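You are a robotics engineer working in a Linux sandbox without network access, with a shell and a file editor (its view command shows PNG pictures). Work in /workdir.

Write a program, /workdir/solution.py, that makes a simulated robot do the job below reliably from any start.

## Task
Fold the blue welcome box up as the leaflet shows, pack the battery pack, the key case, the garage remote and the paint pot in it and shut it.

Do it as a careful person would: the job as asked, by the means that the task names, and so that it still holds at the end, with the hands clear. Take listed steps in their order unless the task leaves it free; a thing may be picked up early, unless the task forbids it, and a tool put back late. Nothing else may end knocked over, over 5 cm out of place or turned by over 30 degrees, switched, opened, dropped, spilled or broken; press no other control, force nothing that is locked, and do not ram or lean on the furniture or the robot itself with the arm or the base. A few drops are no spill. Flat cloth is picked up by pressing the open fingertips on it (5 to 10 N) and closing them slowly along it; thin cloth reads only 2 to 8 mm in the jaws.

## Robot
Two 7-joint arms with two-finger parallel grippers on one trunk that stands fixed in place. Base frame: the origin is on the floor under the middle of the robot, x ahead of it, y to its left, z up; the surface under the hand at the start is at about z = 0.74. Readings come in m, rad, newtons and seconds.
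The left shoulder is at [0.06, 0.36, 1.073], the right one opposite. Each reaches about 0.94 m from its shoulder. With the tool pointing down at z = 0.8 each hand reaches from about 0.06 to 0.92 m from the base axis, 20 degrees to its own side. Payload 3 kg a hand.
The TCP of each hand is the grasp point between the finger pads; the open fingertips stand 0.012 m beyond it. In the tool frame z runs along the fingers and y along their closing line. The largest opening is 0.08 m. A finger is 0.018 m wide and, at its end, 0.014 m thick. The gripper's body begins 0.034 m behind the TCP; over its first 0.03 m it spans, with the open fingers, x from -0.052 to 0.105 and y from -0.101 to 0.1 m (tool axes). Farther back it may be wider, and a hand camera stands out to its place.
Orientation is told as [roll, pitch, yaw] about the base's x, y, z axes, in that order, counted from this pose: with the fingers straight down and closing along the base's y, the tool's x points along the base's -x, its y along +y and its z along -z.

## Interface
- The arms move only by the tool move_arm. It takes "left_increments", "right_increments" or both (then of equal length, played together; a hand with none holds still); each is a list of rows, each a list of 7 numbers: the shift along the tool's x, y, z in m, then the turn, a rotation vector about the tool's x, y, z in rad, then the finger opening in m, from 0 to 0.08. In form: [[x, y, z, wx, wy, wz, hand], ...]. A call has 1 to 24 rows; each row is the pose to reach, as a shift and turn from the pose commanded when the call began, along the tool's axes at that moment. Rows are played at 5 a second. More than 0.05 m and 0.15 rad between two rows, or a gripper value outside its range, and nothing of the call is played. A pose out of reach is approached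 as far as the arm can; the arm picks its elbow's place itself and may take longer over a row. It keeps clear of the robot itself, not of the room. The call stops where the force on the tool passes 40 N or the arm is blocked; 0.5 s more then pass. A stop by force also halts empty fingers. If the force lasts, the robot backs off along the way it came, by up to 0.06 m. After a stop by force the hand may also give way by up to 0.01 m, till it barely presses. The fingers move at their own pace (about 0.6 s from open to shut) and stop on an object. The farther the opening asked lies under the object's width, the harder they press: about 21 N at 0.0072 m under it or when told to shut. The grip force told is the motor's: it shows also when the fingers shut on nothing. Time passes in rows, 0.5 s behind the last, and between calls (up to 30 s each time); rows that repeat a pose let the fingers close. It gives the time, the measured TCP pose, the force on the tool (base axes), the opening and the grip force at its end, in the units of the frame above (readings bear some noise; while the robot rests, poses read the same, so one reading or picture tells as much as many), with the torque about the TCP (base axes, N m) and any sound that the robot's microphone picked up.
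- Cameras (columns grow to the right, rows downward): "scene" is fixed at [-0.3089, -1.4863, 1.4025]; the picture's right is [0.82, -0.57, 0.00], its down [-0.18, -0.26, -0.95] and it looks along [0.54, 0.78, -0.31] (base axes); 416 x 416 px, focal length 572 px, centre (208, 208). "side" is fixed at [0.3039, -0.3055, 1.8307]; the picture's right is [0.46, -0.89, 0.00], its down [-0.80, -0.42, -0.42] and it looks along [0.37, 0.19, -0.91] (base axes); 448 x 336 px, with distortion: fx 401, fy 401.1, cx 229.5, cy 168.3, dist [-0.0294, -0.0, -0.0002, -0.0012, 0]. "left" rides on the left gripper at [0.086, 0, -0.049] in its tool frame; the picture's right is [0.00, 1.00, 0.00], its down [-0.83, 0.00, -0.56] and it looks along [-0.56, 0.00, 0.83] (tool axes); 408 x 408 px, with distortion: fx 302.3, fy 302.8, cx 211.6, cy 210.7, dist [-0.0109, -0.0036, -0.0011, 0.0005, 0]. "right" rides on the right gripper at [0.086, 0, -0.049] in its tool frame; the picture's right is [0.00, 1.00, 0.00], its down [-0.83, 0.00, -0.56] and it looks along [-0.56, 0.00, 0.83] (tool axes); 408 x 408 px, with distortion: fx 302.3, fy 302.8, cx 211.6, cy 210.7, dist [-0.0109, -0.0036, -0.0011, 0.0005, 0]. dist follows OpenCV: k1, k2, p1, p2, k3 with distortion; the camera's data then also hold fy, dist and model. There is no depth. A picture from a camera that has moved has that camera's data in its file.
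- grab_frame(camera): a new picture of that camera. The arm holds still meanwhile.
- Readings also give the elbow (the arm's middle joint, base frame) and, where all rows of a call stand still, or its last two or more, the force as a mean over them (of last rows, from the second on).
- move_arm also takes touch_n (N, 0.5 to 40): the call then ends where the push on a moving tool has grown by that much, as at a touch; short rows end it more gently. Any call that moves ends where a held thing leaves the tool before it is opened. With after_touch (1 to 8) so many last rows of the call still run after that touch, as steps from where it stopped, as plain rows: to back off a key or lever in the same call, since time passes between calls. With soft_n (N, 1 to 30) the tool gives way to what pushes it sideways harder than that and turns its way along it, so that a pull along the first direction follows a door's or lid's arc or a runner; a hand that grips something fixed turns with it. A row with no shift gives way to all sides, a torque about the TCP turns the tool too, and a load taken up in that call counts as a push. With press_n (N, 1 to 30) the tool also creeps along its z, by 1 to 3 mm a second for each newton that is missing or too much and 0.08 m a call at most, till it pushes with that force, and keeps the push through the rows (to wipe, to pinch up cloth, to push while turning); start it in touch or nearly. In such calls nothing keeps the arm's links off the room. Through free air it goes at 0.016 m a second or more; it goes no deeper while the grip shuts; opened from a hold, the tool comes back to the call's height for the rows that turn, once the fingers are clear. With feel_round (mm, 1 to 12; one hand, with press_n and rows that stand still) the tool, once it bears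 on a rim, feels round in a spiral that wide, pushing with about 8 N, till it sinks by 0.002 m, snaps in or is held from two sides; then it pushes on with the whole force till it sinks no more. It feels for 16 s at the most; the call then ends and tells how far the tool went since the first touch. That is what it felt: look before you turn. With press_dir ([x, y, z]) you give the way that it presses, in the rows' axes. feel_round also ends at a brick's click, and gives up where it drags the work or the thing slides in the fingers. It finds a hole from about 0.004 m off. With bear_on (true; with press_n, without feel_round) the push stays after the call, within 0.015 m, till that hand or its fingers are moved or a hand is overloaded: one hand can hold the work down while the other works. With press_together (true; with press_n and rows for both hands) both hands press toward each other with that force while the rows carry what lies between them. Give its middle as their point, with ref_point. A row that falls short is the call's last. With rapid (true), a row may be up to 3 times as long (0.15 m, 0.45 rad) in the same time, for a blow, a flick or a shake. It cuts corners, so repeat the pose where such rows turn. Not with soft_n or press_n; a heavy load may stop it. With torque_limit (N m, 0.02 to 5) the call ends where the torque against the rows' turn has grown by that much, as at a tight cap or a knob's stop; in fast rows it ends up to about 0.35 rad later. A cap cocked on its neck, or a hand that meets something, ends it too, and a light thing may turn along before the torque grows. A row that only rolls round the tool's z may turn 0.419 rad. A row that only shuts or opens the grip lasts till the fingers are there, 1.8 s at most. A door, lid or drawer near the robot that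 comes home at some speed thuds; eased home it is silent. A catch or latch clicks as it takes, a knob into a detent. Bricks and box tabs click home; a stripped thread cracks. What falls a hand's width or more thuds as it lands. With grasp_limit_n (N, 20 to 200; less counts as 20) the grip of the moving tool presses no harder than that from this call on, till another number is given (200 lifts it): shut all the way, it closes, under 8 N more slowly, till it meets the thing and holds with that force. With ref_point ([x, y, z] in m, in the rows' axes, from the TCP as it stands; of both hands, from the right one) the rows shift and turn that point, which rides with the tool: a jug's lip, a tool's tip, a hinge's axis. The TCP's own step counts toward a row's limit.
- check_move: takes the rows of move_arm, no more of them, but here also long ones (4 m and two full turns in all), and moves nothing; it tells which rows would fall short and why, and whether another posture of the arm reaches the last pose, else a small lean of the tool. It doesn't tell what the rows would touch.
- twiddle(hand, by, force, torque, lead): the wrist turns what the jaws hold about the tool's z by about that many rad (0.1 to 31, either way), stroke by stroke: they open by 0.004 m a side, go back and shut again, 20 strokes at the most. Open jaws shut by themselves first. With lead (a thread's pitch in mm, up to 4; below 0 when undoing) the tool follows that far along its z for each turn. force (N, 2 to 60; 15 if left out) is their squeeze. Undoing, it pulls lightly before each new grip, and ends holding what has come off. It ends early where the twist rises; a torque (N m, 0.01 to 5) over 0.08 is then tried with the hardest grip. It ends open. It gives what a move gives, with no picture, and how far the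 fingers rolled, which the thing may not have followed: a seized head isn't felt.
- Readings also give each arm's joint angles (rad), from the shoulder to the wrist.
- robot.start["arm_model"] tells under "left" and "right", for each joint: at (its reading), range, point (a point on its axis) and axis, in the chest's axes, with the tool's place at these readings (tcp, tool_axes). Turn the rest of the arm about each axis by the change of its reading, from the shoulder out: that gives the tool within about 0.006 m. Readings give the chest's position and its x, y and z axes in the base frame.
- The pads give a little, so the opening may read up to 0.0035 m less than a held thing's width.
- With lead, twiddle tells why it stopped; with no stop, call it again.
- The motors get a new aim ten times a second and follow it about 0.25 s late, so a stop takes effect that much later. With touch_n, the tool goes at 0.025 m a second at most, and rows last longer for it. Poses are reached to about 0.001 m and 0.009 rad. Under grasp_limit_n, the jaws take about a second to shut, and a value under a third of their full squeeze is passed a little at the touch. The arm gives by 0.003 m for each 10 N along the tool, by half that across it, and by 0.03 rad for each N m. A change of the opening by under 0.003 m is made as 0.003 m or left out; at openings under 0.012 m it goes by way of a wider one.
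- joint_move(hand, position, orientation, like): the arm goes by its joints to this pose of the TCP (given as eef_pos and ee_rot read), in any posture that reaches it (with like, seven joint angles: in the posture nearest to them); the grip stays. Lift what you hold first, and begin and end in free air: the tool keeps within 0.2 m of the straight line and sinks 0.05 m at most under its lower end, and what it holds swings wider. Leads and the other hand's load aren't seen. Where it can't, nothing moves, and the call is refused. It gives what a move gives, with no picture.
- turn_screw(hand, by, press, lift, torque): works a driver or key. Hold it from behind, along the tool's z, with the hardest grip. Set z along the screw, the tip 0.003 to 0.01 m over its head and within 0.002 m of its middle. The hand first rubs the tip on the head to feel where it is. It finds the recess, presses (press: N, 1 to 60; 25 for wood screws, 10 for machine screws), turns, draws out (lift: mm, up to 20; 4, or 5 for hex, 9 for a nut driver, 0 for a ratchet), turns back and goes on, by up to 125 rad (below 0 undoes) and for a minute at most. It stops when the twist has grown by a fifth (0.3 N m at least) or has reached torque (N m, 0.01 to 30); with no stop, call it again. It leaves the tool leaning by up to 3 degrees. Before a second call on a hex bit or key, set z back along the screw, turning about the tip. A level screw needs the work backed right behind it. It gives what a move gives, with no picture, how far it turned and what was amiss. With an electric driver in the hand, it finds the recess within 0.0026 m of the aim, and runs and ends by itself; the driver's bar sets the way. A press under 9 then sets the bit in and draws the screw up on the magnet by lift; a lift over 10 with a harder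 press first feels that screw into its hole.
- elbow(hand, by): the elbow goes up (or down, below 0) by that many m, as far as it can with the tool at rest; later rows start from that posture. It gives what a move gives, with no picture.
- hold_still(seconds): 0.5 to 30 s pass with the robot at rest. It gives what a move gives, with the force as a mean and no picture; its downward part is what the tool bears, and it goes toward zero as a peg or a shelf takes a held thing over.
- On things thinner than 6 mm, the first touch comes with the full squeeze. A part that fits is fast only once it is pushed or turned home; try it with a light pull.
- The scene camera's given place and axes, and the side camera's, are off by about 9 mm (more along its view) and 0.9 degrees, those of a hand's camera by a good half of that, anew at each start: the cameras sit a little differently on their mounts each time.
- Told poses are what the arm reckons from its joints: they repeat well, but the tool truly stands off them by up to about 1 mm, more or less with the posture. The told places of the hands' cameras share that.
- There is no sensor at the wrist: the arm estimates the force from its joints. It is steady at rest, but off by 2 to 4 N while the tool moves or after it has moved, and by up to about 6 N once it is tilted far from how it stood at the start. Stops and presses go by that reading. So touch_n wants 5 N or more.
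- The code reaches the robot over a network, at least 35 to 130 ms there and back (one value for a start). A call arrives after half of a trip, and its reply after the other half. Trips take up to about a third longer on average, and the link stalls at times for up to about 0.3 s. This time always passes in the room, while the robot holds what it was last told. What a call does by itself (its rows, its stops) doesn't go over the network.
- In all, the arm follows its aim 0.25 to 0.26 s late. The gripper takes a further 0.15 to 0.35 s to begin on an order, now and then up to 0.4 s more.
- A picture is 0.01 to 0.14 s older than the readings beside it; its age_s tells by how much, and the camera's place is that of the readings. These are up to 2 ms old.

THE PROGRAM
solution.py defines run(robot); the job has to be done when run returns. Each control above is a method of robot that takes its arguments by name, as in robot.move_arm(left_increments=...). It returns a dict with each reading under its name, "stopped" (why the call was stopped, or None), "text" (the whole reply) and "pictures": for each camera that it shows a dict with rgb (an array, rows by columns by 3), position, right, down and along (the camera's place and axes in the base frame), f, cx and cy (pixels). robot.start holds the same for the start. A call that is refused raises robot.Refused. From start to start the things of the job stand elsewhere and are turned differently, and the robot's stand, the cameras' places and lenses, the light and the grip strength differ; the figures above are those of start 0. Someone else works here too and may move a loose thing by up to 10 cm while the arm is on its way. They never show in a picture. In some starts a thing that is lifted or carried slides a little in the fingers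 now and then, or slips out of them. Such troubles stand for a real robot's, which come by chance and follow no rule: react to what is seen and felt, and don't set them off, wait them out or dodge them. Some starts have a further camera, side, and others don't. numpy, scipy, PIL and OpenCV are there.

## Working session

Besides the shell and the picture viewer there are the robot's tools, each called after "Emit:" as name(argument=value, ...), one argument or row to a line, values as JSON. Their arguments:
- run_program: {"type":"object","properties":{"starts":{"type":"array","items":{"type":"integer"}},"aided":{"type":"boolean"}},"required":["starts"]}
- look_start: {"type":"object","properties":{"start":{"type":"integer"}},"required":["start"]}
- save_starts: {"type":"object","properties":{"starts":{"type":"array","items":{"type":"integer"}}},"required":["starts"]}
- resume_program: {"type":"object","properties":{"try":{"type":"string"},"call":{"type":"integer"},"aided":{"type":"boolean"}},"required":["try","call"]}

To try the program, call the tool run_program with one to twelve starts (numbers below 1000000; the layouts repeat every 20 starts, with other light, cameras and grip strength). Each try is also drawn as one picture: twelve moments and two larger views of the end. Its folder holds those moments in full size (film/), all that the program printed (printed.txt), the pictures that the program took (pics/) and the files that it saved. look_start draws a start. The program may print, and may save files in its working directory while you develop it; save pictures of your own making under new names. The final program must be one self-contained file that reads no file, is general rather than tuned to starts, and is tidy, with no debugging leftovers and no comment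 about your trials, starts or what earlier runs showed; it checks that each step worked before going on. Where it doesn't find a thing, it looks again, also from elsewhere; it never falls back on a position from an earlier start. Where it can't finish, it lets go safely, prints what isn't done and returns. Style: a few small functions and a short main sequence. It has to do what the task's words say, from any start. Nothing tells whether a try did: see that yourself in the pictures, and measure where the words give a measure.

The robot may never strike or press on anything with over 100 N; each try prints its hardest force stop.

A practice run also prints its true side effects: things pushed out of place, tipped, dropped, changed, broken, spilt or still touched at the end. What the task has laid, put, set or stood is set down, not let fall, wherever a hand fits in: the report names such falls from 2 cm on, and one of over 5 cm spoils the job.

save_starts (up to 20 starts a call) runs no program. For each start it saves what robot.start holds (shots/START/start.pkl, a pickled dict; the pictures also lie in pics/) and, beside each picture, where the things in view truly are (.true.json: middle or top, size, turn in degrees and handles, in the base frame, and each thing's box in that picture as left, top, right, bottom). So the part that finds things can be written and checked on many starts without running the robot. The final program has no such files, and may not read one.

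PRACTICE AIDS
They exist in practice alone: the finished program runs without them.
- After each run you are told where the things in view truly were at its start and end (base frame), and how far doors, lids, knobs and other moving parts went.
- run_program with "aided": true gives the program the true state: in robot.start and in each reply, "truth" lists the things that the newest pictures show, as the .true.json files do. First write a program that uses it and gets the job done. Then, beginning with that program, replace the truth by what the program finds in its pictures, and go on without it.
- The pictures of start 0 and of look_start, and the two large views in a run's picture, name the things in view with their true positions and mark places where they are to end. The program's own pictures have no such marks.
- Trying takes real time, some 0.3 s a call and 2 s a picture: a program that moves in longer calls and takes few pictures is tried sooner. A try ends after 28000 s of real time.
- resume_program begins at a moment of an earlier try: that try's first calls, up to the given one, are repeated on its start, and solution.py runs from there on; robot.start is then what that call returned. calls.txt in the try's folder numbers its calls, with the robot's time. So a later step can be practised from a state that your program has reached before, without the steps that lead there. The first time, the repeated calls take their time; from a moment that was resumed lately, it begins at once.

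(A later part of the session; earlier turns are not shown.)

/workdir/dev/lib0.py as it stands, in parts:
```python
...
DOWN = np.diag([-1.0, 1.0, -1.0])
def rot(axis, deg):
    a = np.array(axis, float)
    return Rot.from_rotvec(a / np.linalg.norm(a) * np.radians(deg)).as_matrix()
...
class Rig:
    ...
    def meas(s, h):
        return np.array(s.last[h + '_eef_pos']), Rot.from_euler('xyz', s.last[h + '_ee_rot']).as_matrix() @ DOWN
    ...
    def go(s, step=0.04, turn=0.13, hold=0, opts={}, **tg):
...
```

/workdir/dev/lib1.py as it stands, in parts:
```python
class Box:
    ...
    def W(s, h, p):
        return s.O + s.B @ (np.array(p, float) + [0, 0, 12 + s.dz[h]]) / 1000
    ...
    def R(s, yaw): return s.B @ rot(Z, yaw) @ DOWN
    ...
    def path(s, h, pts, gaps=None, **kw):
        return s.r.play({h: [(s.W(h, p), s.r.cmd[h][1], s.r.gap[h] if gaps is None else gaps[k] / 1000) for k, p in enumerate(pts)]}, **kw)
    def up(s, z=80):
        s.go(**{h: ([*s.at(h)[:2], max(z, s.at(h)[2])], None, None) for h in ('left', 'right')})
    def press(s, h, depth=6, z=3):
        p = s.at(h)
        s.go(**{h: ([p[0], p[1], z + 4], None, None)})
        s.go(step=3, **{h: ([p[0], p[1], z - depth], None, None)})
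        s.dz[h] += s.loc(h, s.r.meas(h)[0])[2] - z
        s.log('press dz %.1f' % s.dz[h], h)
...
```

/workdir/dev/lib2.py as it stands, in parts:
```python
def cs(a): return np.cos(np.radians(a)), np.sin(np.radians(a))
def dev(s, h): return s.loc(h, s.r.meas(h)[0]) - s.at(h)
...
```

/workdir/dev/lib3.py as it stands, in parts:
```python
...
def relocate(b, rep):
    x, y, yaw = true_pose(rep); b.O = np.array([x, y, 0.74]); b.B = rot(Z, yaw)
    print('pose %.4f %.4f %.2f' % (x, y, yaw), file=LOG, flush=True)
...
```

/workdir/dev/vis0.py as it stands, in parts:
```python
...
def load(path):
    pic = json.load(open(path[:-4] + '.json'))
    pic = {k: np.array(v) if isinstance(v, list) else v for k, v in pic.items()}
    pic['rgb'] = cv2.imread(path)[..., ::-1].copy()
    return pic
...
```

Emit:
resume_program(
  try="010_start8",
  call=105,
  aided=true,
)

```text
start 8: the program ran to its end; ended at 173 s after 13 calls; force stops 0; side effects: hb box is still touched; hb box left side is still touched; picture: runs/014_start8/film.png
truly, at the start (base frame, m): blue welcome box middle [0.51, -0.053, 0.741], turned 5.0 degrees; battery pack middle [0.555, 0.378, 0.748], turned 77.0 degrees; blue welcome box inside top [0.51, -0.052, 0.743], turned 5.0 degrees; key case middle [0.606, -0.316, 0.749], turned -86.0 degrees; garage remote middle [0.548, -0.416, 0.748], turned 29.0 degrees; paint pot middle [0.714, 0.418, 0.75], turned -119.0 degrees; blue welcome box lid middle [0.489, 0.182, 0.741], turned to 0.0 degrees (shut 90.0, open 0.0); blue welcome box right lid wing middle [0.595, 0.195, 0.741], turned to 0.0 degrees (shut 90.0, open 0.0); blue welcome box lid flap middle [0.48, 0.293, 0.741], turned to 0.0 degrees (shut 90.0, open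 0.0); blue welcome box left lid wing middle [0.384, 0.176, 0.741], turned to 0.0 degrees (shut 90.0, open 0.0); blue welcome box back wall middle [0.5, 0.067, 0.741], turned to -0.0 degrees (shut 90.0, open 0.0); blue welcome box inner wall middle [0.526, -0.228, 0.741], turned to 0.0 degrees (shut 90.0, open 0.0); blue welcome box right back ear middle [0.615, 0.077, 0.741], turned to 0.0 degrees (shut 90.0, open 0.0); blue welcome box wall top middle [0.524, -0.201, 0.741], turned to -0.0 degrees (shut 90.0, open 0.0); blue welcome box front wall middle [0.521, -0.174, 0.741], turned to -0.0 degrees (shut 90.0, open 0.0); blue welcome box left front ear middle [0.406, -0.186, 0.741], turned to -0.0 degrees (shut 90.0, open 0.0)
truly, at the end (base frame, m): blue welcome box middle [0.519, -0.058, 0.741], turned 6.0 degrees; battery pack middle [0.555, 0.378, 0.748], turned 77.0 degrees; blue welcome box inside top [0.519, -0.056, 0.743], turned 6.0 degrees; key case middle [0.606, -0.316, 0.749], turned -86.0 degrees; garage remote middle [0.548, -0.416, 0.748], turned 29.0 degrees; paint pot middle [0.714, 0.418, 0.75], turned -119.0 degrees; blue welcome box front wall middle [0.529, -0.154, 0.766], turned to 89.7 degrees (shut 90.0, open 0.0); blue welcome box inner wall middle [0.528, -0.147, 0.768], turned to 106.7 degrees (shut 90.0, open 0.0); blue welcome box wall top middle [0.529, -0.151, 0.791], turned to 72.1 degrees (shut 90.0, open 0.0); blue welcome box back wall middle [0.506, 0.062, 0.742], turned to 0.3 degrees (shut 90.0, open 0.0); blue welcome box left front ear middle [0.466, -0.157, 0.766], turned to 89.9 degrees (shut 90.0, open 0.0); blue welcome box left back ear middle [0.444, 0.027, 0.766], turned to 90.9 degrees (shut 90.0, open 0.0);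 blue welcome box right back ear middle [0.574, 0.042, 0.766], turned to 89.2 degrees (shut 90.0, open 0.0); blue welcome box left side middle [0.427, -0.068, 0.766], turned to 88.2 degrees (shut 90.0, open 0.0); blue welcome box right side middle [0.611, -0.048, 0.766], turned to 88.2 degrees (shut 90.0, open 0.0); blue welcome box lid middle [0.494, 0.177, 0.742], turned to -0.3 degrees (shut 90.0, open 0.0)
truly, parts that move: blue welcome box lid turns from 90 (shut) to 0 (open) degrees: 0 at the start, -0.4 to 0 on the way, -0.3 at the end; blue welcome box right lid wing turns from 90 (shut) to 0 (open) degrees: 0 at the start, 0 to 0 on the way, 0 at the end; blue welcome box lid flap turns from 90 (shut) to 0 (open) degrees: 0 at the start, 0 to 0 on the way, 0 at the end; blue welcome box left lid wing turns from 90 (shut) to 0 (open) degrees: 0 at the start, 0 to 0 on the way, 0 at the end; blue welcome box back wall turns from 90 (shut) to 0 (open) degrees: -0 at the start, -0 to 1.8 on the way, 0.3 at the end; blue welcome box inner wall turns from 90 (shut) to 0 (open) degrees: 0 at the start, 0 to 109.3 on the way, 106.7 at the end; blue welcome box right back ear turns from 90 (shut) to 0 (open) degrees: 0 at the start, 0 to 89.3 on the way, 89.2 at the end; blue welcome box wall top turns from 90 (shut) to 0 (open) degrees: -0 at the start, -0 to 75.5 on the way, 72.1 at the end
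```

```bash
cd /workdir && cut -c1-220 runs/$(ls runs | tail -1)/log.txt
```

```text
down 2 [0.41, -0.42, 0.17] t158 0,-93,3 d 0.7,2.6,3.5 F -4,2,7 g22.1 bw=0.3 fw=88.8 iw=94.7 lbe=90.9 ls=88.1 l=-0.4 rbe=89.3 rs=88.1 wt=73.6 | box [0.518, -0.058, 0.741] 6 0
pinch 28 [0.25, -0.98, 0.19] t160 0,-93,3 d 0.8,1.2,3.5 F -4,-3,5 g12.0 fw=89.6 iw=106 wt=69.9
relax 13 [0.24, -0.27, 0.19] t162 0,-93,2 d 0.9,0.1,4.5 F -6,-5,11 g9.1 fw=90 iw=109.3 ls=88.3 rs=88.3 wt=70.7
down 13 [0.27, -0.7, 0.2] t162 0,-93,-2 d 1.0,0.0,8.5 F -11,-7,19 g9.1 wt=70.9
down 13 [0.17, -0.43, 0.22] t163 0,-93,-6 d 1.1,0.0,12.1 F -14,-9,29 g9.4 fw=89.8 iw=106.5 wt=73.7
open 0 [0.32, -0.26, 0.07] t165 0,-93,12 d 0.5,0.7,1.1 F -2,-2,-0 g14.4 iw=105.7 wt=73.1
pinch 27 [0.38, -0.03, 0.19] t166 0,-93,12 d 0.4,-0.1,0.3 F -2,-5,0 g9.1 iw=107.3 wt=72.8
tilt 5 28 [0.7, 0.0, 0.03] t167 0,-93,12 d 0.6,0.3,1.2 F -1,-4,1 g9.6 bw=0.6 fw=90.5 iw=107.1 ls=88.5 l=-0.2 wt=73.1 | box [0.518, -0.058, 0.742] 6 0
tilt 10 27 [0.83, -0.19, 0.03] t168 0,-93,12 d 0.7,0.5,1.4 F -2,-4,2 g10.8 iw=106.8 rs=88.5 wt=73.4 | box [0.518, -0.058, 0.742] 6 1
tilt 15 28 [0.96, -0.32, -0.03] t169 0,-93,12 d 0.8,0.8,1.3 F -2,-5,3 g12.5 bw=0.8 iw=106.5 wt=73.8
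tilt 20 28 [2.65, 0.49, -0.02] t170 0,-93,12 d 1.7,1.2,4.5 F -6,-4,6 g13.0 bw=1.8 | box [0.519, -0.058, 0.744] 6 2
open 0 [1.82, -0.22, 0.15] t171 0,-93,12 d 2.3,-1.6,4.8 F -3,-10,8 g25.0 bw=0.3 fw=89.7 iw=106.7 ls=88.3 rs=88.2 wt=72.1 | box [0.519, -0.058, 0.741] 6 0
open 0 [0.17, -0.17, 0.0] t173 0,-93,12 d 0.5,0.8,0.4 F -1,-0,0 g40.1 
```

```bash
cd /workdir && cat > dev/e9.py <<'EOF'
EPS = 0.15
def run(robot):
    r = Rig(robot); b = Box(r, 0.5175, -0.0583, 5.71); b.dz = {'left': 0.1, 'right': -0.7}
    b0 = Box(r, 0.5167, -0.0579, 5.71); b0.dz = b.dz
    r.cmd['right'] = (b0.W('right', (0, -93, 24)), b0.R(0)); r.cmd['left'] = (b0.W('left', (-2, 87, -7)), b0.R(-90))
    def log(t): b.log(t + ' %.0f' % (r.last['right_gripper_force']), 'right')
    b.go(step=4, right=((0, -93, 3), 0, 22)); log('down')
    b.go(hold=5, right=((0, -93, 3), 0, 0)); log('pinch')
    b.go(hold=3, right=((0, -93, 2), 0, 5)); log('relax')
    for z in (-2, -6):
        b.go(right=((0, -93, z), 0, 5)); log('down')
    b.go(hold=3, right=((0, -93, 12), 0, 25)); log('open')
    b.go(right=((0, -93, 70), 0, 25)); log('up')
    b.go(right=((0, -90, 60), 90, 80)); log('over')
    for z in (53, 50, 47, 44, 41, 38, 50, 60):
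        b.go(right=((0, -90, z), 90, 80)); log('press')
    b.up(); log('off')
    robot.grab_frame(camera='scene')
EOF
cat dev/lib0.py dev/lib1.py dev/lib2.py dev/lib3.py dev/e9.py > solution.py
```

```text
(no output)
```

Emit:
resume_program(
  try="010_start8",
  call=105,
  aided=true,
)

```text
start 8: the program ran to its end; ended at 176 s after 18 calls; force stops 0; side effects: none; picture: runs/015_start8/film.png
truly, at the start (base frame, m): blue welcome box middle [0.51, -0.053, 0.741], turned 5.0 degrees; battery pack middle [0.555, 0.378, 0.748], turned 77.0 degrees; blue welcome box inside top [0.51, -0.052, 0.743], turned 5.0 degrees; key case middle [0.606, -0.316, 0.749], turned -86.0 degrees; garage remote middle [0.548, -0.416, 0.748], turned 29.0 degrees; paint pot middle [0.714, 0.418, 0.75], turned -119.0 degrees; blue welcome box lid middle [0.489, 0.182, 0.741], turned to 0.0 degrees (shut 90.0, open 0.0); blue welcome box right lid wing middle [0.595, 0.195, 0.741], turned to 0.0 degrees (shut 90.0, open 0.0); blue welcome box lid flap middle [0.48, 0.293, 0.741], turned to 0.0 degrees (shut 90.0, open 0.0); blue welcome box left lid wing middle [0.384, 0.176, 0.741], turned to 0.0 degrees (shut 90.0, open 0.0); blue welcome box back wall middle [0.5, 0.067, 0.741], turned to -0.0 degrees (shut 90.0, open 0.0); blue welcome box inner wall middle [0.526, -0.228, 0.741], turned to 0.0 degrees (shut 90.0, open 0.0); blue welcome box right back ear middle [0.615, 0.077, 0.741], turned to 0.0 degrees (shut 90.0, open 0.0); blue welcome box wall top middle [0.524, -0.201, 0.741], turned to -0.0 degrees (shut 90.0, open 0.0); blue welcome box front wall middle [0.521, -0.174, 0.741], turned to -0.0 degrees (shut 90.0, open 0.0); blue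 welcome box left front ear middle [0.406, -0.186, 0.741], turned to -0.0 degrees (shut 90.0, open 0.0)
truly, at the end (base frame, m): blue welcome box middle [0.517, -0.058, 0.741], turned 6.0 degrees; battery pack middle [0.555, 0.378, 0.748], turned 77.0 degrees; blue welcome box inside top [0.517, -0.056, 0.743], turned 6.0 degrees; key case middle [0.606, -0.316, 0.749], turned -86.0 degrees; garage remote middle [0.548, -0.416, 0.748], turned 29.0 degrees; paint pot middle [0.714, 0.418, 0.75], turned -119.0 degrees; blue welcome box wall top middle [0.527, -0.151, 0.79], turned to 85.3 degrees (shut 90.0, open 0.0); blue welcome box inner wall middle [0.526, -0.147, 0.766], turned to 93.9 degrees (shut 90.0, open 0.0); blue welcome box front wall middle [0.527, -0.154, 0.766], turned to 89.4 degrees (shut 90.0, open 0.0); blue welcome box left back ear middle [0.443, 0.028, 0.766], turned to 90.9 degrees (shut 90.0, open 0.0); blue welcome box right back ear middle [0.573, 0.042, 0.766], turned to 89.2 degrees (shut 90.0, open 0.0); blue welcome box back wall middle [0.505, 0.062, 0.742], turned to 0.2 degrees (shut 90.0, open 0.0); blue welcome box left side middle [0.426, -0.067, 0.766], turned to 88.9 degrees (shut 90.0, open 0.0); blue welcome box right side middle [0.609, -0.049, 0.766], turned to 88.9 degrees (shut 90.0, open 0.0); blue welcome box lid middle [0.494, 0.177, 0.742], turned to -0.3 degrees (shut 90.0, open 0.0); blue welcome box left lid wing middle [0.388, 0.17, 0.742], turned to 0.0 degrees (shut 90.0, open 0.0)
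truly, parts that move: blue welcome box lid turns from 90 (shut) to 0 (open) degrees: 0 at the start, -0.4 to 0 on the way, -0.3 at the end; blue welcome box right lid wing turns from 90 (shut) to 0 (open) degrees: 0 at the start, 0 to 0 on the way, 0 at the end; blue welcome box lid flap turns from 90 (shut) to 0 (open) degrees: 0 at the start, 0 to 0 on the way, 0 at the end; blue welcome box left lid wing turns from 90 (shut) to 0 (open) degrees: 0 at the start, 0 to 0 on the way, 0 at the end; blue welcome box back wall turns from 90 (shut) to 0 (open) degrees: -0 at the start, -0 to 0.3 on the way, 0.2 at the end; blue welcome box inner wall turns from 90 (shut) to 0 (open) degrees: 0 at the start, 0 to 109.3 on the way, 93.9 at the end; blue welcome box right back ear turns from 90 (shut) to 0 (open) degrees: 0 at the start, 0 to 89.3 on the way, 89.2 at the end; blue welcome box wall top turns from 90 (shut) to 0 (open) degrees: -0 at the start, -0 to 85.3 on the way, 85.3 at the end
```

```bash
cd /workdir && cut -c1-220 runs/$(ls runs | tail -1)/log.txt
```

```text
down 2 t158 0,-93,3 d 0.7,2.6,3.5 F -4,2,7 g22.1 bw=0.3 fw=88.8 iw=94.7 lbe=90.9 ls=88.1 l=-0.4 rbe=89.3 rs=88.1 wt=73.6 | box [0.518, -0.058, 0.741] 6 0
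pinch 28 t160 0,-93,3 d 0.8,1.2,3.5 F -4,-3,5 g12.0 fw=89.6 iw=106 wt=69.9
relax 13 t162 0,-93,2 d 0.9,0.1,4.5 F -6,-5,11 g9.1 fw=90 iw=109.3 ls=88.3 rs=88.3 wt=70.7
down 13 t162 0,-93,-2 d 1.0,0.0,8.5 F -11,-7,19 g9.1 wt=70.9
down 13 t163 0,-93,-6 d 1.1,0.0,12.1 F -14,-9,29 g9.4 fw=89.8 iw=106.5 wt=73.7
open 0 t165 0,-93,12 d 0.5,0.7,1.1 F -2,-2,-0 g25.2 iw=105.7 wt=73.1
up 0 t166 0,-93,70 d 0.3,0.7,0.4 F -0,-1,1 g25.2 
over 0 t169 0,-90,60 d 0.5,0.2,0.8 F -1,-1,1 g79.9 
press 0 t170 0,-90,53 d 0.2,0.9,0.9 F -1,-1,1 g79.9 
press 0 t170 0,-90,50 d 0.9,0.3,2.9 F -2,-2,6 g79.9 
press 0 t171 0,-90,47 d 1.0,0.4,5.6 F -5,-2,12 g79.9 iw=104.8 wt=74
press 0 t172 0,-90,44 d 1.1,0.8,7.5 F -7,-3,18 g79.9 iw=98.9 ls=88.6 rs=88.6 wt=80.1 heard: click, click
press 0 t172 0,-90,41 d 1.1,1.3,10.4 F -8,-2,24 g79.9 fw=90.3
press 0 t173 0,-90,38 d 1.1,1.7,13.2 F -9,-2,30 g79.9 fw=90.5 iw=94.5 ls=88.9 rs=88.9 wt=84.7
press 0 t174 0,-90,50 d 0.8,0.9,1.8 F -1,-1,4 g79.9 fw=89.4 iw=93.9 wt=85.3
press 0 t175 0,-90,60 d 0.9,0.2,0.7 F -1,-0,1 g79.9 
off 0 t176 0,-90,80 d 0.6,0.6,0.3 F -2,-1,-0 g79.9 | box [0.517, -0.058, 0.741] 6 0
```

```bash
cd /workdir && tail -3 runs/015_start8/calls.txt
cat >> dev/lib3.py <<'EOF'
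def steer(s, h, H, u, L, w, top, dwell=5, zc=0.8, pv0=3):
    H = np.array([*H, 1.5]); u = np.array([*u, 0.0]); pre = 3.0
    def C(th, ph, pv):
        c, sn = cs(th)
        p = H + (L - ph) * c * u + (L - pv) * sn * Z
        if th <= 90: return p + (zc - 1.5) * (Z * c - u * sn) + u * w
        return p - 1.5 * (Z * c - u * sn) + u * (w - zc - np.interp(th, [125, 160], [0, 4]))
    def on(t):
        pv = np.interp(t, [100, 135], [pv0, 0])
        return C(t, pre if t < 90 else pv, pv) - Z * np.interp(t, [120, 170], [0, 4])
    s.go(**{h: (C(0, -6, 0) + 8 * Z, None, None)})
    s.path(h, [C(0, -6, 0) + 3 * Z, C(0, -6, 0), C(0, -4, 0), C(0, -1, 0), C(0, pre / 2, 0), C(0, pre, 0)]); s.log('edge', h)
    for k in range(3):
        d = dev(s, h) @ u
        if d > 1.5: break
        pre += min(2.5, (2.2 - d) * 1.3); s.path(h, [C(0, pre, 0)]); s.log('edge', h)
    for seg in ((1.5, 4, 7, 11, 15, 20, 25, 30), (36, 42, 48, 54, 60), (66, 72, 78), (84, 90)):
        s.path(h, [on(t) for t in seg]); s.log('arc %d' % seg[-1], h)
    if top > 90:
        for seg in np.array_split(np.linspace(90, top, int(np.ceil((top - 90) / 7)) + 1)[1:], 3):
            s.path(h, [on(t) for t in seg]); s.log('arc %d' % seg[-1], h)
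        s.path(h, [on(top)] * dwell)
    back = [C(t, -3, -3) for t in np.arange(top - 10, 100, -12)] or [C(top, 0, 0), C(top, -3, -3)]
    s.path(h, back + [back[-1] + 8 * Z, back[-1] + 20 * Z]); s.log('free', h)
Box.steer = steer
EOF
cat > dev/e10.py <<'EOF'
def run(robot):
    r = Rig(robot); b = Box(r, 0.5175, -0.0583, 5.71); b.dz = {'left': 0.1, 'right': -0.7}
    b.go(left=((0, 317, 80), -90, 80), right=((-145, 210, 80), 90, 0))
    relocate(b, robot.grab_frame(camera='right'))
    b.press('left', 10)
    b.steer('right', (-87, 210), (-1, 0), 40.4, 10.3, 170, dwell=3)
    b.go(right=((-60, 205, 80), 90, 0)); b.go(right=((145, 205, 80), 90, 0))
    relocate(b, robot.grab_frame(camera='right'))
    b.steer('right', (87, 210), (1, 0), 40.4, 10.3, 170, dwell=3, pv0=5)
    b.up(); b.go(left=((0, 385, 80), -90, 80), right=((0, 185, 80), 90, 60))
    relocate(b, robot.grab_frame(camera='left'))
    b.press('right', 10)
    b.steer('left', (0, 327.5), (0, 1), 40, 8.8, 115, dwell=1, pv0=5)
    b.up()
    robot.grab_frame(camera='scene')
EOF
cat dev/lib0.py dev/lib1.py dev/lib2.py dev/lib3.py dev/e10.py > solution.py
```

```text
121 174.8 s move_arm
122 176.1 s move_arm
123 176.2 s grab_frame
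```

Emit:
resume_program(
  try="015_start8",
  call=122,
  aided=true,
)

```text
start 8: the program ran to its end; ended at 241 s after 53 calls; force stops 0; side effects: none; picture: runs/016_start8/film.png
truly, at the start (base frame, m): blue welcome box middle [0.51, -0.053, 0.741], turned 5.0 degrees; battery pack middle [0.555, 0.378, 0.748], turned 77.0 degrees; blue welcome box inside top [0.51, -0.052, 0.743], turned 5.0 degrees; key case middle [0.606, -0.316, 0.749], turned -86.0 degrees; garage remote middle [0.548, -0.416, 0.748], turned 29.0 degrees; paint pot middle [0.714, 0.418, 0.75], turned -119.0 degrees; blue welcome box lid middle [0.489, 0.182, 0.741], turned to 0.0 degrees (shut 90.0, open 0.0); blue welcome box right lid wing middle [0.595, 0.195, 0.741], turned to 0.0 degrees (shut 90.0, open 0.0); blue welcome box lid flap middle [0.48, 0.293, 0.741], turned to 0.0 degrees (shut 90.0, open 0.0); blue welcome box left lid wing middle [0.384, 0.176, 0.741], turned to 0.0 degrees (shut 90.0, open 0.0); blue welcome box back wall middle [0.5, 0.067, 0.741], turned to -0.0 degrees (shut 90.0, open 0.0); blue welcome box inner wall middle [0.526, -0.228, 0.741], turned to 0.0 degrees (shut 90.0, open 0.0); blue welcome box right back ear middle [0.615, 0.077, 0.741], turned to 0.0 degrees (shut 90.0, open 0.0); blue welcome box wall top middle [0.524, -0.201, 0.741], turned to -0.0 degrees (shut 90.0, open 0.0); blue welcome box front wall middle [0.521, -0.174, 0.741], turned to -0.0 degrees (shut 90.0, open 0.0); blue welcome box left front ear middle [0.406, -0.186, 0.741], turned to -0.0 degrees (shut 90.0, open 0.0)
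truly, at the end (base frame, m): blue welcome box middle [0.518, -0.058, 0.742], turned 6.0 degrees; battery pack middle [0.555, 0.378, 0.748], turned 77.0 degrees; blue welcome box inside top [0.518, -0.056, 0.743], turned 6.0 degrees; key case middle [0.606, -0.316, 0.749], turned -86.0 degrees; garage remote middle [0.548, -0.416, 0.748], turned 29.0 degrees; paint pot middle [0.714, 0.418, 0.75], turned -119.0 degrees; blue welcome box lid flap middle [0.485, 0.278, 0.758], turned to 58.4 degrees (shut 90.0, open 0.0); blue welcome box lid middle [0.495, 0.177, 0.741], turned to 0.0 degrees (shut 90.0, open 0.0); blue welcome box back wall middle [0.506, 0.062, 0.742], turned to -0.0 degrees (shut 90.0, open 0.0); blue welcome box right back ear middle [0.574, 0.041, 0.766], turned to 89.2 degrees (shut 90.0, open 0.0); blue welcome box left back ear middle [0.444, 0.028, 0.766], turned to 90.9 degrees (shut 90.0, open 0.0); blue welcome box left lid wing middle [0.389, 0.17, 0.742], turned to 0.2 degrees (shut 90.0, open 0.0); blue welcome box right lid wing middle [0.6, 0.191, 0.742], turned to 0.2 degrees (shut 90.0, open 0.0); blue welcome box left side middle [0.427, -0.067, 0.766], turned to 88.8 degrees (shut 90.0, open 0.0); blue welcome box right side middle [0.61, -0.049, 0.766], turned to 88.8 degrees (shut 90.0, open 0.0); blue welcome box wall top middle [0.527, -0.151, 0.79], turned to 85.2 degrees (shut 90.0, open 0.0)
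truly, parts that move: blue welcome box lid turns from 90 (shut) to 0 (open) degrees: 0 at the start, -0.4 to 0.1 on the way, 0 at the end; blue welcome box right lid wing turns from 90 (shut) to 0 (open) degrees: 0 at the start, 0 to 0.2 on the way, 0.2 at the end; blue welcome box lid flap turns from 90 (shut) to 0 (open) degrees: 0 at the start, 0 to 113.3 on the way, 58.4 at the end; blue welcome box left lid wing turns from 90 (shut) to 0 (open) degrees: 0 at the start, 0 to 0.2 on the way, 0.2 at the end; blue welcome box back wall turns from 90 (shut) to 0 (open) degrees: -0 at the start, -0.1 to 0.3 on the way, -0 at the end; blue welcome box inner wall turns from 90 (shut) to 0 (open) degrees: 0 at the start, 0 to 109.3 on the way, 94 at the end; blue welcome box right back ear turns from 90 (shut) to 0 (open) degrees: 0 at the start, 0 to 89.3 on the way, 89.2 at the end; blue welcome box wall top turns from 90 (shut) to 0 (open) degrees: -0 at the start, -0 to 85.3 on the way, 85.2 at the end
```

```bash
cd /workdir && cut -c1-220 runs/$(ls runs | tail -1)/log.txt
```

```text
pose 0.5170 -0.0579 5.64
press dz 0.1 t182 0,317,-7 d -0.1,-0.7,10.0 F -6,1,30 g79.9 lbe=90.9 ls=88.9 rbe=89.2 rs=88.9 wt=85.3 | box [0.517, -0.058, 0.742] 6 0
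edge t184 -135,210,1 d -0.5,0.2,2.0 F -3,-1,2 g0.0 iw=93.9 | box [0.517, -0.058, 0.741] 6 0
edge t185 -133,210,1 d -0.4,0.2,2.3 F -2,-3,2 g0.0 
edge t186 -130,210,1 d -1.0,-0.3,2.2 F -3,-3,2 g0.0 
edge t187 -129,210,1 d -0.2,-0.1,2.1 F -2,-2,2 g0.0 
arc 30 t189 -125,210,20 d -0.6,-0.6,2.3 F -1,-2,-1 g0.0 | box [0.517, -0.058, 0.742] 6 0
arc 60 t190 -114,210,34 d -0.2,-0.0,2.2 F -2,0,-1 g0.0 
arc 78 t192 -104,210,38 d -0.5,0.4,1.9 F -2,-0,0 g0.0 
arc 90 t192 -98,210,39 d 0.1,-0.3,2.0 F -2,-0,-0 g0.0 
arc 116 t194 -80,210,37 d -0.1,0.2,1.4 F -2,-1,-1 g0.0 
arc 143 t195 -63,210,25 d -0.6,0.6,2.0 F -3,-1,-0 g0.0 
arc 170 t196 -53,210,6 d -0.5,0.2,2.0 F -1,0,2 g0.0 
free t200 -82,210,62 d -0.2,-0.9,2.0 F -1,-0,1 g0.0 
pose 0.5173 -0.0579 5.60
edge t205 135,210,1 d -0.3,0.6,2.5 F -1,-0,0 g0.0 
edge t207 132,210,1 d -0.4,0.7,2.1 F 1,-0,1 g0.0 
edge t208 130,210,1 d -0.6,0.4,2.0 F 1,-0,2 g0.0 
edge t208 127,210,1 d -0.9,0.5,2.3 F 0,0,2 g0.0 
arc 30 t210 124,210,19 d -0.4,0.1,1.3 F -2,-1,0 g0.0 
arc 60 t212 113,210,32 d -1.0,0.2,1.1 F -2,-1,0 g0.0 
arc 78 t213 104,210,36 d -0.8,0.7,1.7 F -0,-1,0 g0.0 
arc 90 t214 98,210,37 d -1.2,0.7,1.4 F -1,-0,0 g0.0 
arc 116 t215 81,210,36 d -0.6,0.5,1.1 F -1,0,0 g0.0 
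arc 143 t217 63,210,25 d -1.0,0.9,1.4 F -2,-1,2 g0.0 | box [0.518, -0.058, 0.742] 6 0
arc 170 t218 53,210,6 d -0.7,0.6,1.2 F -2,-1,1 g0.0 
free t221 82,210,62 d -0.9,0.6,1.7 F -1,-1,1 g0.0 
pose 0.5175 -0.0580 5.67
press dz -1.2 t227 -0,185,-7 d 0.5,1.2,9.5 F -6,-3,18 g60.7 
edge t229 0,373,1 d 0.1,3.4,0.1 F 0,12,0 g79.9 
arc 30 t231 -0,369,18 d -0.0,3.9,0.7 F 2,11,0 g79.9 lf=25.2
arc 60 t233 -0,355,31 d 0.2,2.9,3.6 F -2,13,11 g79.9 lf=55.9
arc 78 t234 0,345,36 d 0.3,0.8,4.5 F -3,7,13 g79.9 lf=75.8
arc 90 t235 -0,337,36 d 0.2,-0.0,4.8 F -3,4,15 g79.9 lf=88.5
arc 102 t236 -0,329,36 d 0.2,-1.4,4.3 F -3,2,13 g79.9 lf=101.5
arc 108 t237 0,325,36 d 0.1,-1.0,3.5 F 0,1,9 g79.9 lf=107.3
arc 115 t238 0,321,36 d 0.2,-1.0,2.7 F -0,1,8 g79.9 lf=113.3
free t240 0,326,63 d -0.7,-0.6,0.3 F 1,1,0 g79.9 lf=58.4
```

```bash
cd /workdir && tail -2 runs/016_start8/calls.txt; cat >> dev/lib3.py <<'EOF'
def trim(r):
    for h in ('left', 'right'): r.cmd[h] = (r.meas(h)[0], r.cmd[h][1])
def tip(b, h, p, yaw, lean, g):
    R = b.B @ rot(X, lean) @ rot(Z, yaw) @ DOWN
    return b.O + b.B @ (np.array(p, float) + [0, 0, b.dz[h]]) / 1000 - R[:, 2] * 0.012, R, g / 1000
EOF
cat > dev/e11.py <<'EOF'
def run(robot):
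    r = Rig(robot); b = Box(r, 0.5175, -0.058, 5.67); b.dz = {'left': 0.1, 'right': -0.7}
    b.go(left=((0, 312, 80), -90, 80), right=((-145, 205, 80), 90, 0)); trim(r)
    relocate(b, robot.grab_frame(camera='right'))
    b.press('left', 9)
    b.steer('right', (-87, 205), (-1, 0), 40.4, 10.3, 170, dwell=3)
    b.go(right=((-60, 205, 80), 90, 0)); b.go(right=((145, 205, 80), 90, 0))
    relocate(b, robot.grab_frame(camera='right'))
    b.steer('right', (87, 205), (1, 0), 40.4, 10.3, 170, dwell=3, pv0=5)
    b.up()
    robot.grab_frame(camera='scene')
    b.go(left=((0, 385, 80), -90, 80), right=((0, -90, 80), 90, 80)); trim(r)
    r.go(right=tip(b, 'right', (0, -88, 62), 90, 35, 80))
    r.go(step=.004, right=tip(b, 'right', (0, -88, 46), 90, 35, 80)); b.log('hold', 'right')
    b.go(left=((0, 370, 8), -90, 80)); b.go(step=4, left=((0, 370, 1.2), -90, 80)); b.log('behind flap', 'left')
    for y in (355, 345, 340):
        b.go(step=3, left=((0, y, 1.2), -90, 80)); b.log('push', 'left')
    def edge(a, l, s=184.4):
        return np.array([0, 96.5, 1.5]) + 48.1 * np.array([0, *cs(a)]) + s * np.array([0, *cs(a + l)])
    def P(t): return edge(.56 * t, .44 * t) + [0, 8.8 - 2.5, -0.5]
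    b.go(left=(P(0), -90, 80)); b.log('edge', 'left')
    for seg in ((.4, 1, 2, 4, 6, 9), range(12, 31, 3), range(33, 61, 3), range(63, 91, 3)):
        b.path('left', [P(t) for t in seg]); b.log('lift %d' % seg[-1], 'left')
    robot.grab_frame(camera='scene')
    b.path('left', [P(t) + [0, (90 - t) / 5, 0] for t in range(85, 25, -5)]); b.log('let go', 'left')
    robot.grab_frame(camera='scene')
EOF
cat dev/lib0.py dev/lib1.py dev/lib2.py dev/lib3.py dev/e11.py > solution.py
```

```text
174 240.8 s move_arm
175 240.8 s grab_frame
```

Emit:
resume_program(
  try="016_start8",
  call=174,
  aided=true,
)

```text
start 8: the program ran to its end; ended at 306 s after 47 calls; force stops 0; side effects: hb box roll is still touched; picture: runs/017_start8/film.png
truly, at the start (base frame, m): blue welcome box middle [0.51, -0.053, 0.741], turned 5.0 degrees; battery pack middle [0.555, 0.378, 0.748], turned 77.0 degrees; blue welcome box inside top [0.51, -0.052, 0.743], turned 5.0 degrees; key case middle [0.606, -0.316, 0.749], turned -86.0 degrees; garage remote middle [0.548, -0.416, 0.748], turned 29.0 degrees; paint pot middle [0.714, 0.418, 0.75], turned -119.0 degrees; blue welcome box lid middle [0.489, 0.182, 0.741], turned to 0.0 degrees (shut 90.0, open 0.0); blue welcome box right lid wing middle [0.595, 0.195, 0.741], turned to 0.0 degrees (shut 90.0, open 0.0); blue welcome box lid flap middle [0.48, 0.293, 0.741], turned to 0.0 degrees (shut 90.0, open 0.0); blue welcome box left lid wing middle [0.384, 0.176, 0.741], turned to 0.0 degrees (shut 90.0, open 0.0); blue welcome box back wall middle [0.5, 0.067, 0.741], turned to -0.0 degrees (shut 90.0, open 0.0); blue welcome box inner wall middle [0.526, -0.228, 0.741], turned to 0.0 degrees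 (shut 90.0, open 0.0); blue welcome box right back ear middle [0.615, 0.077, 0.741], turned to 0.0 degrees (shut 90.0, open 0.0); blue welcome box wall top middle [0.524, -0.201, 0.741], turned to -0.0 degrees (shut 90.0, open 0.0); blue welcome box front wall middle [0.521, -0.174, 0.741], turned to -0.0 degrees (shut 90.0, open 0.0); blue welcome box left front ear middle [0.406, -0.186, 0.741], turned to -0.0 degrees (shut 90.0, open 0.0)
truly, at the end (base frame, m): blue welcome box middle [0.519, -0.06, 0.742], turned 5.0 degrees; battery pack middle [0.555, 0.378, 0.748], turned 77.0 degrees; blue welcome box inside top [0.518, -0.058, 0.744], turned 5.0 degrees; key case middle [0.606, -0.316, 0.749], turned -86.0 degrees; garage remote middle [0.548, -0.416, 0.748], turned 29.0 degrees; paint pot middle [0.714, 0.418, 0.75], turned -119.0 degrees; blue welcome box wall top middle [0.527, -0.154, 0.79], turned to 85.2 degrees (shut 90.0, open 0.0); blue welcome box inner wall middle [0.527, -0.15, 0.766], turned to 94.0 degrees (shut 90.0, open 0.0); blue welcome box front wall middle [0.527, -0.157, 0.766], turned to 89.5 degrees (shut 90.0, open 0.0); blue welcome box lid flap middle [0.489, 0.266, 0.808], turned to 58.2 degrees (shut 90.0, open 0.0); blue welcome box lid middle [0.497, 0.172, 0.765], turned to 16.9 degrees (shut 90.0, open 0.0); blue welcome box right side middle [0.61, -0.052, 0.766], turned to 88.9 degrees (shut 90.0, open 0.0); blue welcome box left side middle [0.427, -0.069, 0.766], turned to 88.9 degrees (shut 90.0, open 0.0); blue welcome box right lid wing middle [0.602, 0.185, 0.767], turned to 2.2 degrees (shut 90.0, open 0.0); blue welcome box left lid wing middle [0.392, 0.165, 0.767], turned to 2.3 degrees (shut 90.0, open 0.0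); blue welcome box right back ear middle [0.575, 0.039, 0.768], turned to 89.1 degrees (shut 90.0, open 0.0)
truly, parts that move: blue welcome box lid turns from 90 (shut) to 0 (open) degrees: 0 at the start, -1.1 to 45.4 on the way, 16.9 at the end; blue welcome box right lid wing turns from 90 (shut) to 0 (open) degrees: 0 at the start, 0 to 2.2 on the way, 2.2 at the end; blue welcome box lid flap turns from 90 (shut) to 0 (open) degrees: 0 at the start, 0 to 113.3 on the way, 58.2 at the end; blue welcome box left lid wing turns from 90 (shut) to 0 (open) degrees: 0 at the start, 0 to 18.1 on the way, 2.3 at the end; blue welcome box back wall turns from 90 (shut) to 0 (open) degrees: -0 at the start, -3 to 0.2 on the way, -3 at the end; blue welcome box inner wall turns from 90 (shut) to 0 (open) degrees: 0 at the start, 0 to 94 on the way, 94 at the end; blue welcome box right back ear turns from 90 (shut) to 0 (open) degrees: 0 at the start, 0 to 89.2 on the way, 89.1 at the end; blue welcome box wall top turns from 90 (shut) to 0 (open) degrees: -0 at the start, -0 to 85.3 on the way, 85.2 at the end
```

```bash
cd /workdir && cut -c1-220 runs/$(ls runs | tail -1)/log.txt
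```

```text
pose 0.5181 -0.0579 5.62
press dz -0.1 t245 -0,312,-6 d 0.3,-0.2,8.8 F -6,5,27 g79.9 lbe=90.9 ls=88.8 lf=58.4 rbe=89.2 rs=88.8 wt=85.2 | box [0.518, -0.058, 0.742] 6 0
edge t248 -135,205,1 d -4.0,-0.7,-0.5 F -10,-5,4 g0.0 iw=94 | box [0.52, -0.058, 0.742] 6 0
arc 30 t250 -130,205,20 d -4.3,-0.9,-3.6 F -10,-4,-3 g0.0 llw=18.1 l=-1.1 | box [0.524, -0.058, 0.742] 6 0
arc 60 t252 -117,205,34 d -0.5,-0.1,-0.3 F -1,-2,1 g0.0 llw=2.2 l=0.3
arc 78 t253 -106,205,38 d -0.2,-0.2,0.2 F -1,-0,1 g0.0 
arc 90 t254 -98,205,39 d -0.4,-0.2,-0.8 F -1,-1,2 g0.0 
arc 116 t255 -80,205,37 d -0.5,-0.9,-0.4 F -1,0,2 g0.0 
arc 143 t257 -63,205,25 d -0.7,-0.3,-0.1 F -3,-1,1 g0.0 
arc 170 t258 -53,205,6 d -1.1,-0.2,-0.2 F -1,-1,0 g0.0 
free t261 -82,205,62 d -0.5,-0.4,-1.0 F -1,0,-1 g0.0 
pose 0.5235 -0.0581 6.09
edge t267 135,205,1 d 2.4,-2.0,0.0 F 6,0,-0 g0.0 rlw=1.5 | box [0.52, -0.059, 0.742] 6 0
arc 30 t269 130,205,19 d -0.3,-0.6,-1.3 F -1,1,-0 g0.0 | box [0.517, -0.06, 0.742] 5 0
arc 60 t270 117,205,32 d -0.9,-0.5,-1.0 F -1,1,0 g0.0 
arc 78 t272 106,205,36 d -0.6,-0.3,-1.4 F -0,-1,-1 g0.0 
arc 90 t273 98,205,37 d 0.3,-0.1,-0.4 F -0,-1,0 g0.0 
arc 116 t274 81,205,36 d -0.0,-0.6,-0.3 F -1,-1,-0 g0.0 
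arc 143 t275 63,205,25 d -0.4,-0.5,-0.5 F -2,-1,0 g0.0 
arc 170 t277 53,205,6 d -0.9,-0.3,-0.8 F -2,-2,2 g0.0 
free t280 82,205,62 d -0.1,-1.0,-1.1 F -1,-1,1 g0.0 rlw=2.2
hold t287 0,-95,44 d 0.3,0.0,10.4 F -7,0,32 g79.4 fw=89.5
behind flap t290 0,370,1 d 1.3,-0.3,0.5 F 0,-0,0 g79.9 | box [0.518, -0.06, 0.742] 5 0
push t291 -0,355,1 d 0.6,0.1,0.2 F 2,1,0 g79.9 lf=66.1
push t293 0,345,1 d 0.8,0.2,1.1 F 2,2,-2 g79.9 lf=80.9
push t294 -0,340,1 d 1.0,0.3,0.4 F 0,2,-1 g79.9 lf=88.4
edge t294 0,335,1 d 0.9,1.6,0.5 F 2,7,2 g79.9 lf=93.3
lift 9 t296 0,333,34 d 0.9,1.3,0.9 F 0,6,0 g79.9 l=6.3 lf=83.6
lift 30 t298 -0,309,107 d 1.0,0.7,0.5 F -0,2,0 g79.9 l=17.3 lf=62.2
lift 60 t301 0,235,187 d 0.4,-0.4,0.7 F -0,1,0 g79.9 l=45.4 lf=59.5 | box [0.518, -0.06, 0.746] 5 3
lift 90 t303 -0,133,222 d 0.8,-0.0,0.3 F 1,-0,-1 g79.9 bw=-3 l=16.9 | box [0.518, -0.06, 0.742] 5 1
let go t306 -0,321,107 d 0.3,-0.7,0.4 F -0,1,-1 g79.9 lf=58.2 | box [0.519, -0.06, 0.742] 5 0
```

```bash
cd /workdir
python3 - <<'EOF'
import pickle,numpy as np
s=pickle.load(open('shots/8/start.pkl','rb'))
for h in ('left','right'):
    m=s['arm_model'][h]
    print(h, m.keys() if isinstance(m,dict) else type(m))
    print(m)
print([l for l in s['text'].split('\n') if 'allow' in l])
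EOF
cat > dev/e11.py <<'EOF'
def wing(b, h, o, sg, y, H0, dwell):
    r = b.r; u = np.array([sg, 0, 0.]); H = np.array([sg * 87, y, 1.5]); L = 40.4; w = 8.8
    p0, R0 = r.meas(o)
    def log(t):
        p, R = r.meas(o)
        b.log(t + ' hold %s %.2f' % ((b.B.T @ (p - p0) * 1000).round(1)[:2], np.degrees(Rot.from_matrix(R @ R0.T).as_rotvec()[2])), h)
    def C(th, fh, fv):
        c, sn = cs(th)
        p = H + L * (c * u + sn * Z) - fh * u - fv * Z
        if th <= 90: return p - 0.7 * (Z * c - u * sn) + u * w
        return p - 1.5 * (Z * c - u * sn) + u * (w - 0.8 - np.interp(th, [125, 160], [0, 4]))
    b.go(**{h: (C(0, -7, -8), None, None)})
    pre = 3
    b.path(h, [C(0, -7, -3), C(0, -7, 0), C(0, -4, 0), C(0, -1, 0), C(0, 1, 0), C(0, pre, 0)]); log('edge')
    for k in range(4):
        d = dev(b, h) @ u
        if d > H0: break
        pre += min(3, (H0 + .5 - d) * 1.5); b.path(h, [C(0, pre, 0)]); log('edge %.1f' % pre)
    def on(t): return C(t, np.interp(t, [0, 25, 60, 90, 130, 170], [pre, pre + 1, pre, 4, 1, 0]), np.interp(t, [0, 12, 30, 60, 90, 130, 170], [0, -1, 0, 3, 5, 4, 4]))
    for seg in ((1.5, 4, 7, 10), (13, 16, 20), (25, 30), (36, 42, 48, 54, 60), (66, 72, 78, 84, 90), range(96, 131, 6), range(134, 171, 6)):
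        b.path(h, [on(t) for t in seg]); log('arc %d' % seg[-1])
    b.path(h, [on(170)] * dwell)
    back = [C(t, 0, -4) for t in np.arange(160, 100, -12)]
    b.path(h, back + [back[-1] + 8 * Z, back[-1] + 20 * Z]); log('free')
def run(robot):
    r = Rig(robot); b = Box(r, 0.5175, -0.058, 5.67); b.dz = {'left': 0.1, 'right': -0.7}
    b.go(left=((-145, 335, 80), 0, 80), right=((72, 150, 80), 180, 80)); b.go(right=((72, 265, 30), 180, 80)); trim(r)
    relocate(b, robot.grab_frame(camera='left'))
    b.press('right', 11)
    wing(b, 'left', 'right', -1, 330, 3.5, 3)
    b.up(); b.go(left=((-72, 270, 80), 0, 80), right=((145, 205, 80), 180, 80)); trim(r)
    relocate(b, robot.grab_frame(camera='right'))
    b.press('left', 9)
    wing(b, 'right', 'left', 1, 205, 3.5, 3)
    b.up()
    robot.grab_frame(camera='scene')
EOF
cat dev/lib0.py dev/lib1.py dev/lib2.py dev/lib3.py dev/e11.py > solution.py
```

```text
left dict_keys(['at', 'range', 'point', 'axis', 'slides', 'tcp', 'tool_axes'])
{'at': [0.18797, -0.06475, 0.08482, 2.39162, 0.00785, 0.81437, 0.26808], 'range': [[-2.86234, 2.86234], [-1.72788, 1.72788], [-2.86234, 2.86234], [0.10472, 3.03687], [-2.86234, 2.86234], [-0.57596, 3.12414], [-3.64774, 2.07694]], 'point': [[0.06, 0.36, 0.0], [0.06, 0.36, 0.0], [0.0399, 0.3638, 0.3153], [0.1192, 0.3416, 0.3207], [0.443, 0.2522, 0.1172], [0.443, 0.2522, 0.1172], [0.5279, 0.229, 0.0102]], 'axis': [[0.0, 0.0, -1.0], [0.1869, 0.9824, 0.0], [0.0636, -0.0121, -0.9979], [0.2693, 0.9631, 0.0055], [-0.7016, 0.1922, 0.6862], [0.2641, 0.9645, -0.0002], [-0.0001, 0.0002, 1.0]], 'slides': [False, False, False, False, False, False, False], 'tcp': [0.5279, 0.229, -0.0898], 'tool_axes': [[-1.0, -0.0009, -0.0001], [-0.0009, 1.0, -0.0002], [0.0001, -0.0002, -1.0]]}
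right dict_keys(['at', 'range', 'point', 'axis', 'slides', 'tcp', 'tool_axes'])
{'at': [0.09931, -0.23614, 0.13247, 2.42583, 0.0391, 0.954, 0.2049], 'range': [[-2.86234, 2.86234], [-1.72788, 1.72788], [-2.86234, 2.86234], [0.10472, 3.03687], [-2.86234, 2.86234], [-0.57596, 3.12414], [-3.64774, 2.07694]], 'point': [[0.06, -0.36, 0.0], [0.06, -0.36, 0.0], [-0.0136, -0.3673, 0.3072], [0.0644, -0.3486, 0.3264], [0.4165, -0.2718, 0.1702], [0.4165, -0.2718, 0.1702], [0.5023, -0.2538, 0.0629]], 'axis': [[0.0, 0.0, 1.0], [-0.0992, 0.9951, 0.0], [-0.2329, -0.0232, 0.9722], [-0.2262, 0.9736, -0.0309], [0.7964, 0.1666, -0.5814], [-0.2041, 0.979, 0.0009], [-0.0037, 0.0002, -1.0]], 'slides': [False, False, False, False, False, False, False], 'tcp': [0.5019, -0.2538, -0.0371], 'tool_axes': [[-1.0, -0.0005, 0.0037], [-0.0005, 1.0, 0.0002], [-0.0037, 0.0002, -1.0]]}
[]
```

Emit:
resume_program(
  try="016_start8",
  call=174,
  aided=true,
)

```text
start 8: the program ran to its end; ended at 288 s after 37 calls; force stops 0; side effects: none; picture: runs/018_start8/film.png
truly, at the start (base frame, m): blue welcome box middle [0.51, -0.053, 0.741], turned 5.0 degrees; battery pack middle [0.555, 0.378, 0.748], turned 77.0 degrees; blue welcome box inside top [0.51, -0.052, 0.743], turned 5.0 degrees; key case middle [0.606, -0.316, 0.749], turned -86.0 degrees; garage remote middle [0.548, -0.416, 0.748], turned 29.0 degrees; paint pot middle [0.714, 0.418, 0.75], turned -119.0 degrees; blue welcome box lid middle [0.489, 0.182, 0.741], turned to 0.0 degrees (shut 90.0, open 0.0); blue welcome box right lid wing middle [0.595, 0.195, 0.741], turned to 0.0 degrees (shut 90.0, open 0.0); blue welcome box lid flap middle [0.48, 0.293, 0.741], turned to 0.0 degrees (shut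 90.0, open 0.0); blue welcome box left lid wing middle [0.384, 0.176, 0.741], turned to 0.0 degrees (shut 90.0, open 0.0); blue welcome box back wall middle [0.5, 0.067, 0.741], turned to -0.0 degrees (shut 90.0, open 0.0); blue welcome box inner wall middle [0.526, -0.228, 0.741], turned to 0.0 degrees (shut 90.0, open 0.0); blue welcome box right back ear middle [0.615, 0.077, 0.741], turned to 0.0 degrees (shut 90.0, open 0.0); blue welcome box wall top middle [0.524, -0.201, 0.741], turned to -0.0 degrees (shut 90.0, open 0.0); blue welcome box front wall middle [0.521, -0.174, 0.741], turned to -0.0 degrees (shut 90.0, open 0.0); blue welcome box left front ear middle [0.406, -0.186, 0.741], turned to -0.0 degrees (shut 90.0, open 0.0)
truly, at the end (base frame, m): blue welcome box middle [0.518, -0.057, 0.742], turned 5.0 degrees; battery pack middle [0.555, 0.378, 0.748], turned 77.0 degrees; blue welcome box inside top [0.518, -0.056, 0.743], turned 5.0 degrees; key case middle [0.606, -0.316, 0.749], turned -86.0 degrees; garage remote middle [0.548, -0.416, 0.748], turned 29.0 degrees; paint pot middle [0.714, 0.418, 0.75], turned -119.0 degrees; blue welcome box left lid wing middle [0.391, 0.172, 0.742], turned to 1.4 degrees (shut 90.0, open 0.0); blue welcome box right lid wing middle [0.602, 0.191, 0.742], turned to -0.1 degrees (shut 90.0, open 0.0); blue welcome box lid middle [0.497, 0.178, 0.742], turned to 0.1 degrees (shut 90.0, open 0.0); blue welcome box lid flap middle [0.488, 0.279, 0.758], turned to 58.3 degrees (shut 90.0, open 0.0); blue welcome box right back ear middle [0.574, 0.042, 0.766], turned to 89.1 degrees (shut 90.0, open 0.0); blue welcome box back wall middle [0.507, 0.063, 0.742], turned to -0.1 degrees (shut 90.0, open 0.0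); blue welcome box left back ear middle [0.445, 0.029, 0.766], turned to 90.8 degrees (shut 90.0, open 0.0); blue welcome box right side middle [0.61, -0.049, 0.766], turned to 88.8 degrees (shut 90.0, open 0.0); blue welcome box left side middle [0.426, -0.066, 0.766], turned to 88.8 degrees (shut 90.0, open 0.0); blue welcome box wall top middle [0.526, -0.151, 0.79], turned to 85.1 degrees (shut 90.0, open 0.0)
truly, parts that move: blue welcome box lid turns from 90 (shut) to 0 (open) degrees: 0 at the start, 0 to 0.3 on the way, 0.1 at the end; blue welcome box right lid wing turns from 90 (shut) to 0 (open) degrees: 0 at the start, -0.1 to 6.8 on the way, -0.1 at the end; blue welcome box lid flap turns from 90 (shut) to 0 (open) degrees: 0 at the start, 0 to 58.4 on the way, 58.3 at the end; blue welcome box left lid wing turns from 90 (shut) to 0 (open) degrees: 0 at the start, 0 to 5.3 on the way, 1.4 at the end; blue welcome box back wall turns from 90 (shut) to 0 (open) degrees: -0 at the start, -0.4 to -0 on the way, -0.1 at the end; blue welcome box inner wall turns from 90 (shut) to 0 (open) degrees: 0 at the start, 0 to 94 on the way, 94 at the end; blue welcome box right back ear turns from 90 (shut) to 0 (open) degrees: 0 at the start, 0 to 89.2 on the way, 89.1 at the end; blue welcome box wall top turns from 90 (shut) to 0 (open) degrees: -0 at the start, -0 to 85.2 on the way, 85.1 at the end
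```

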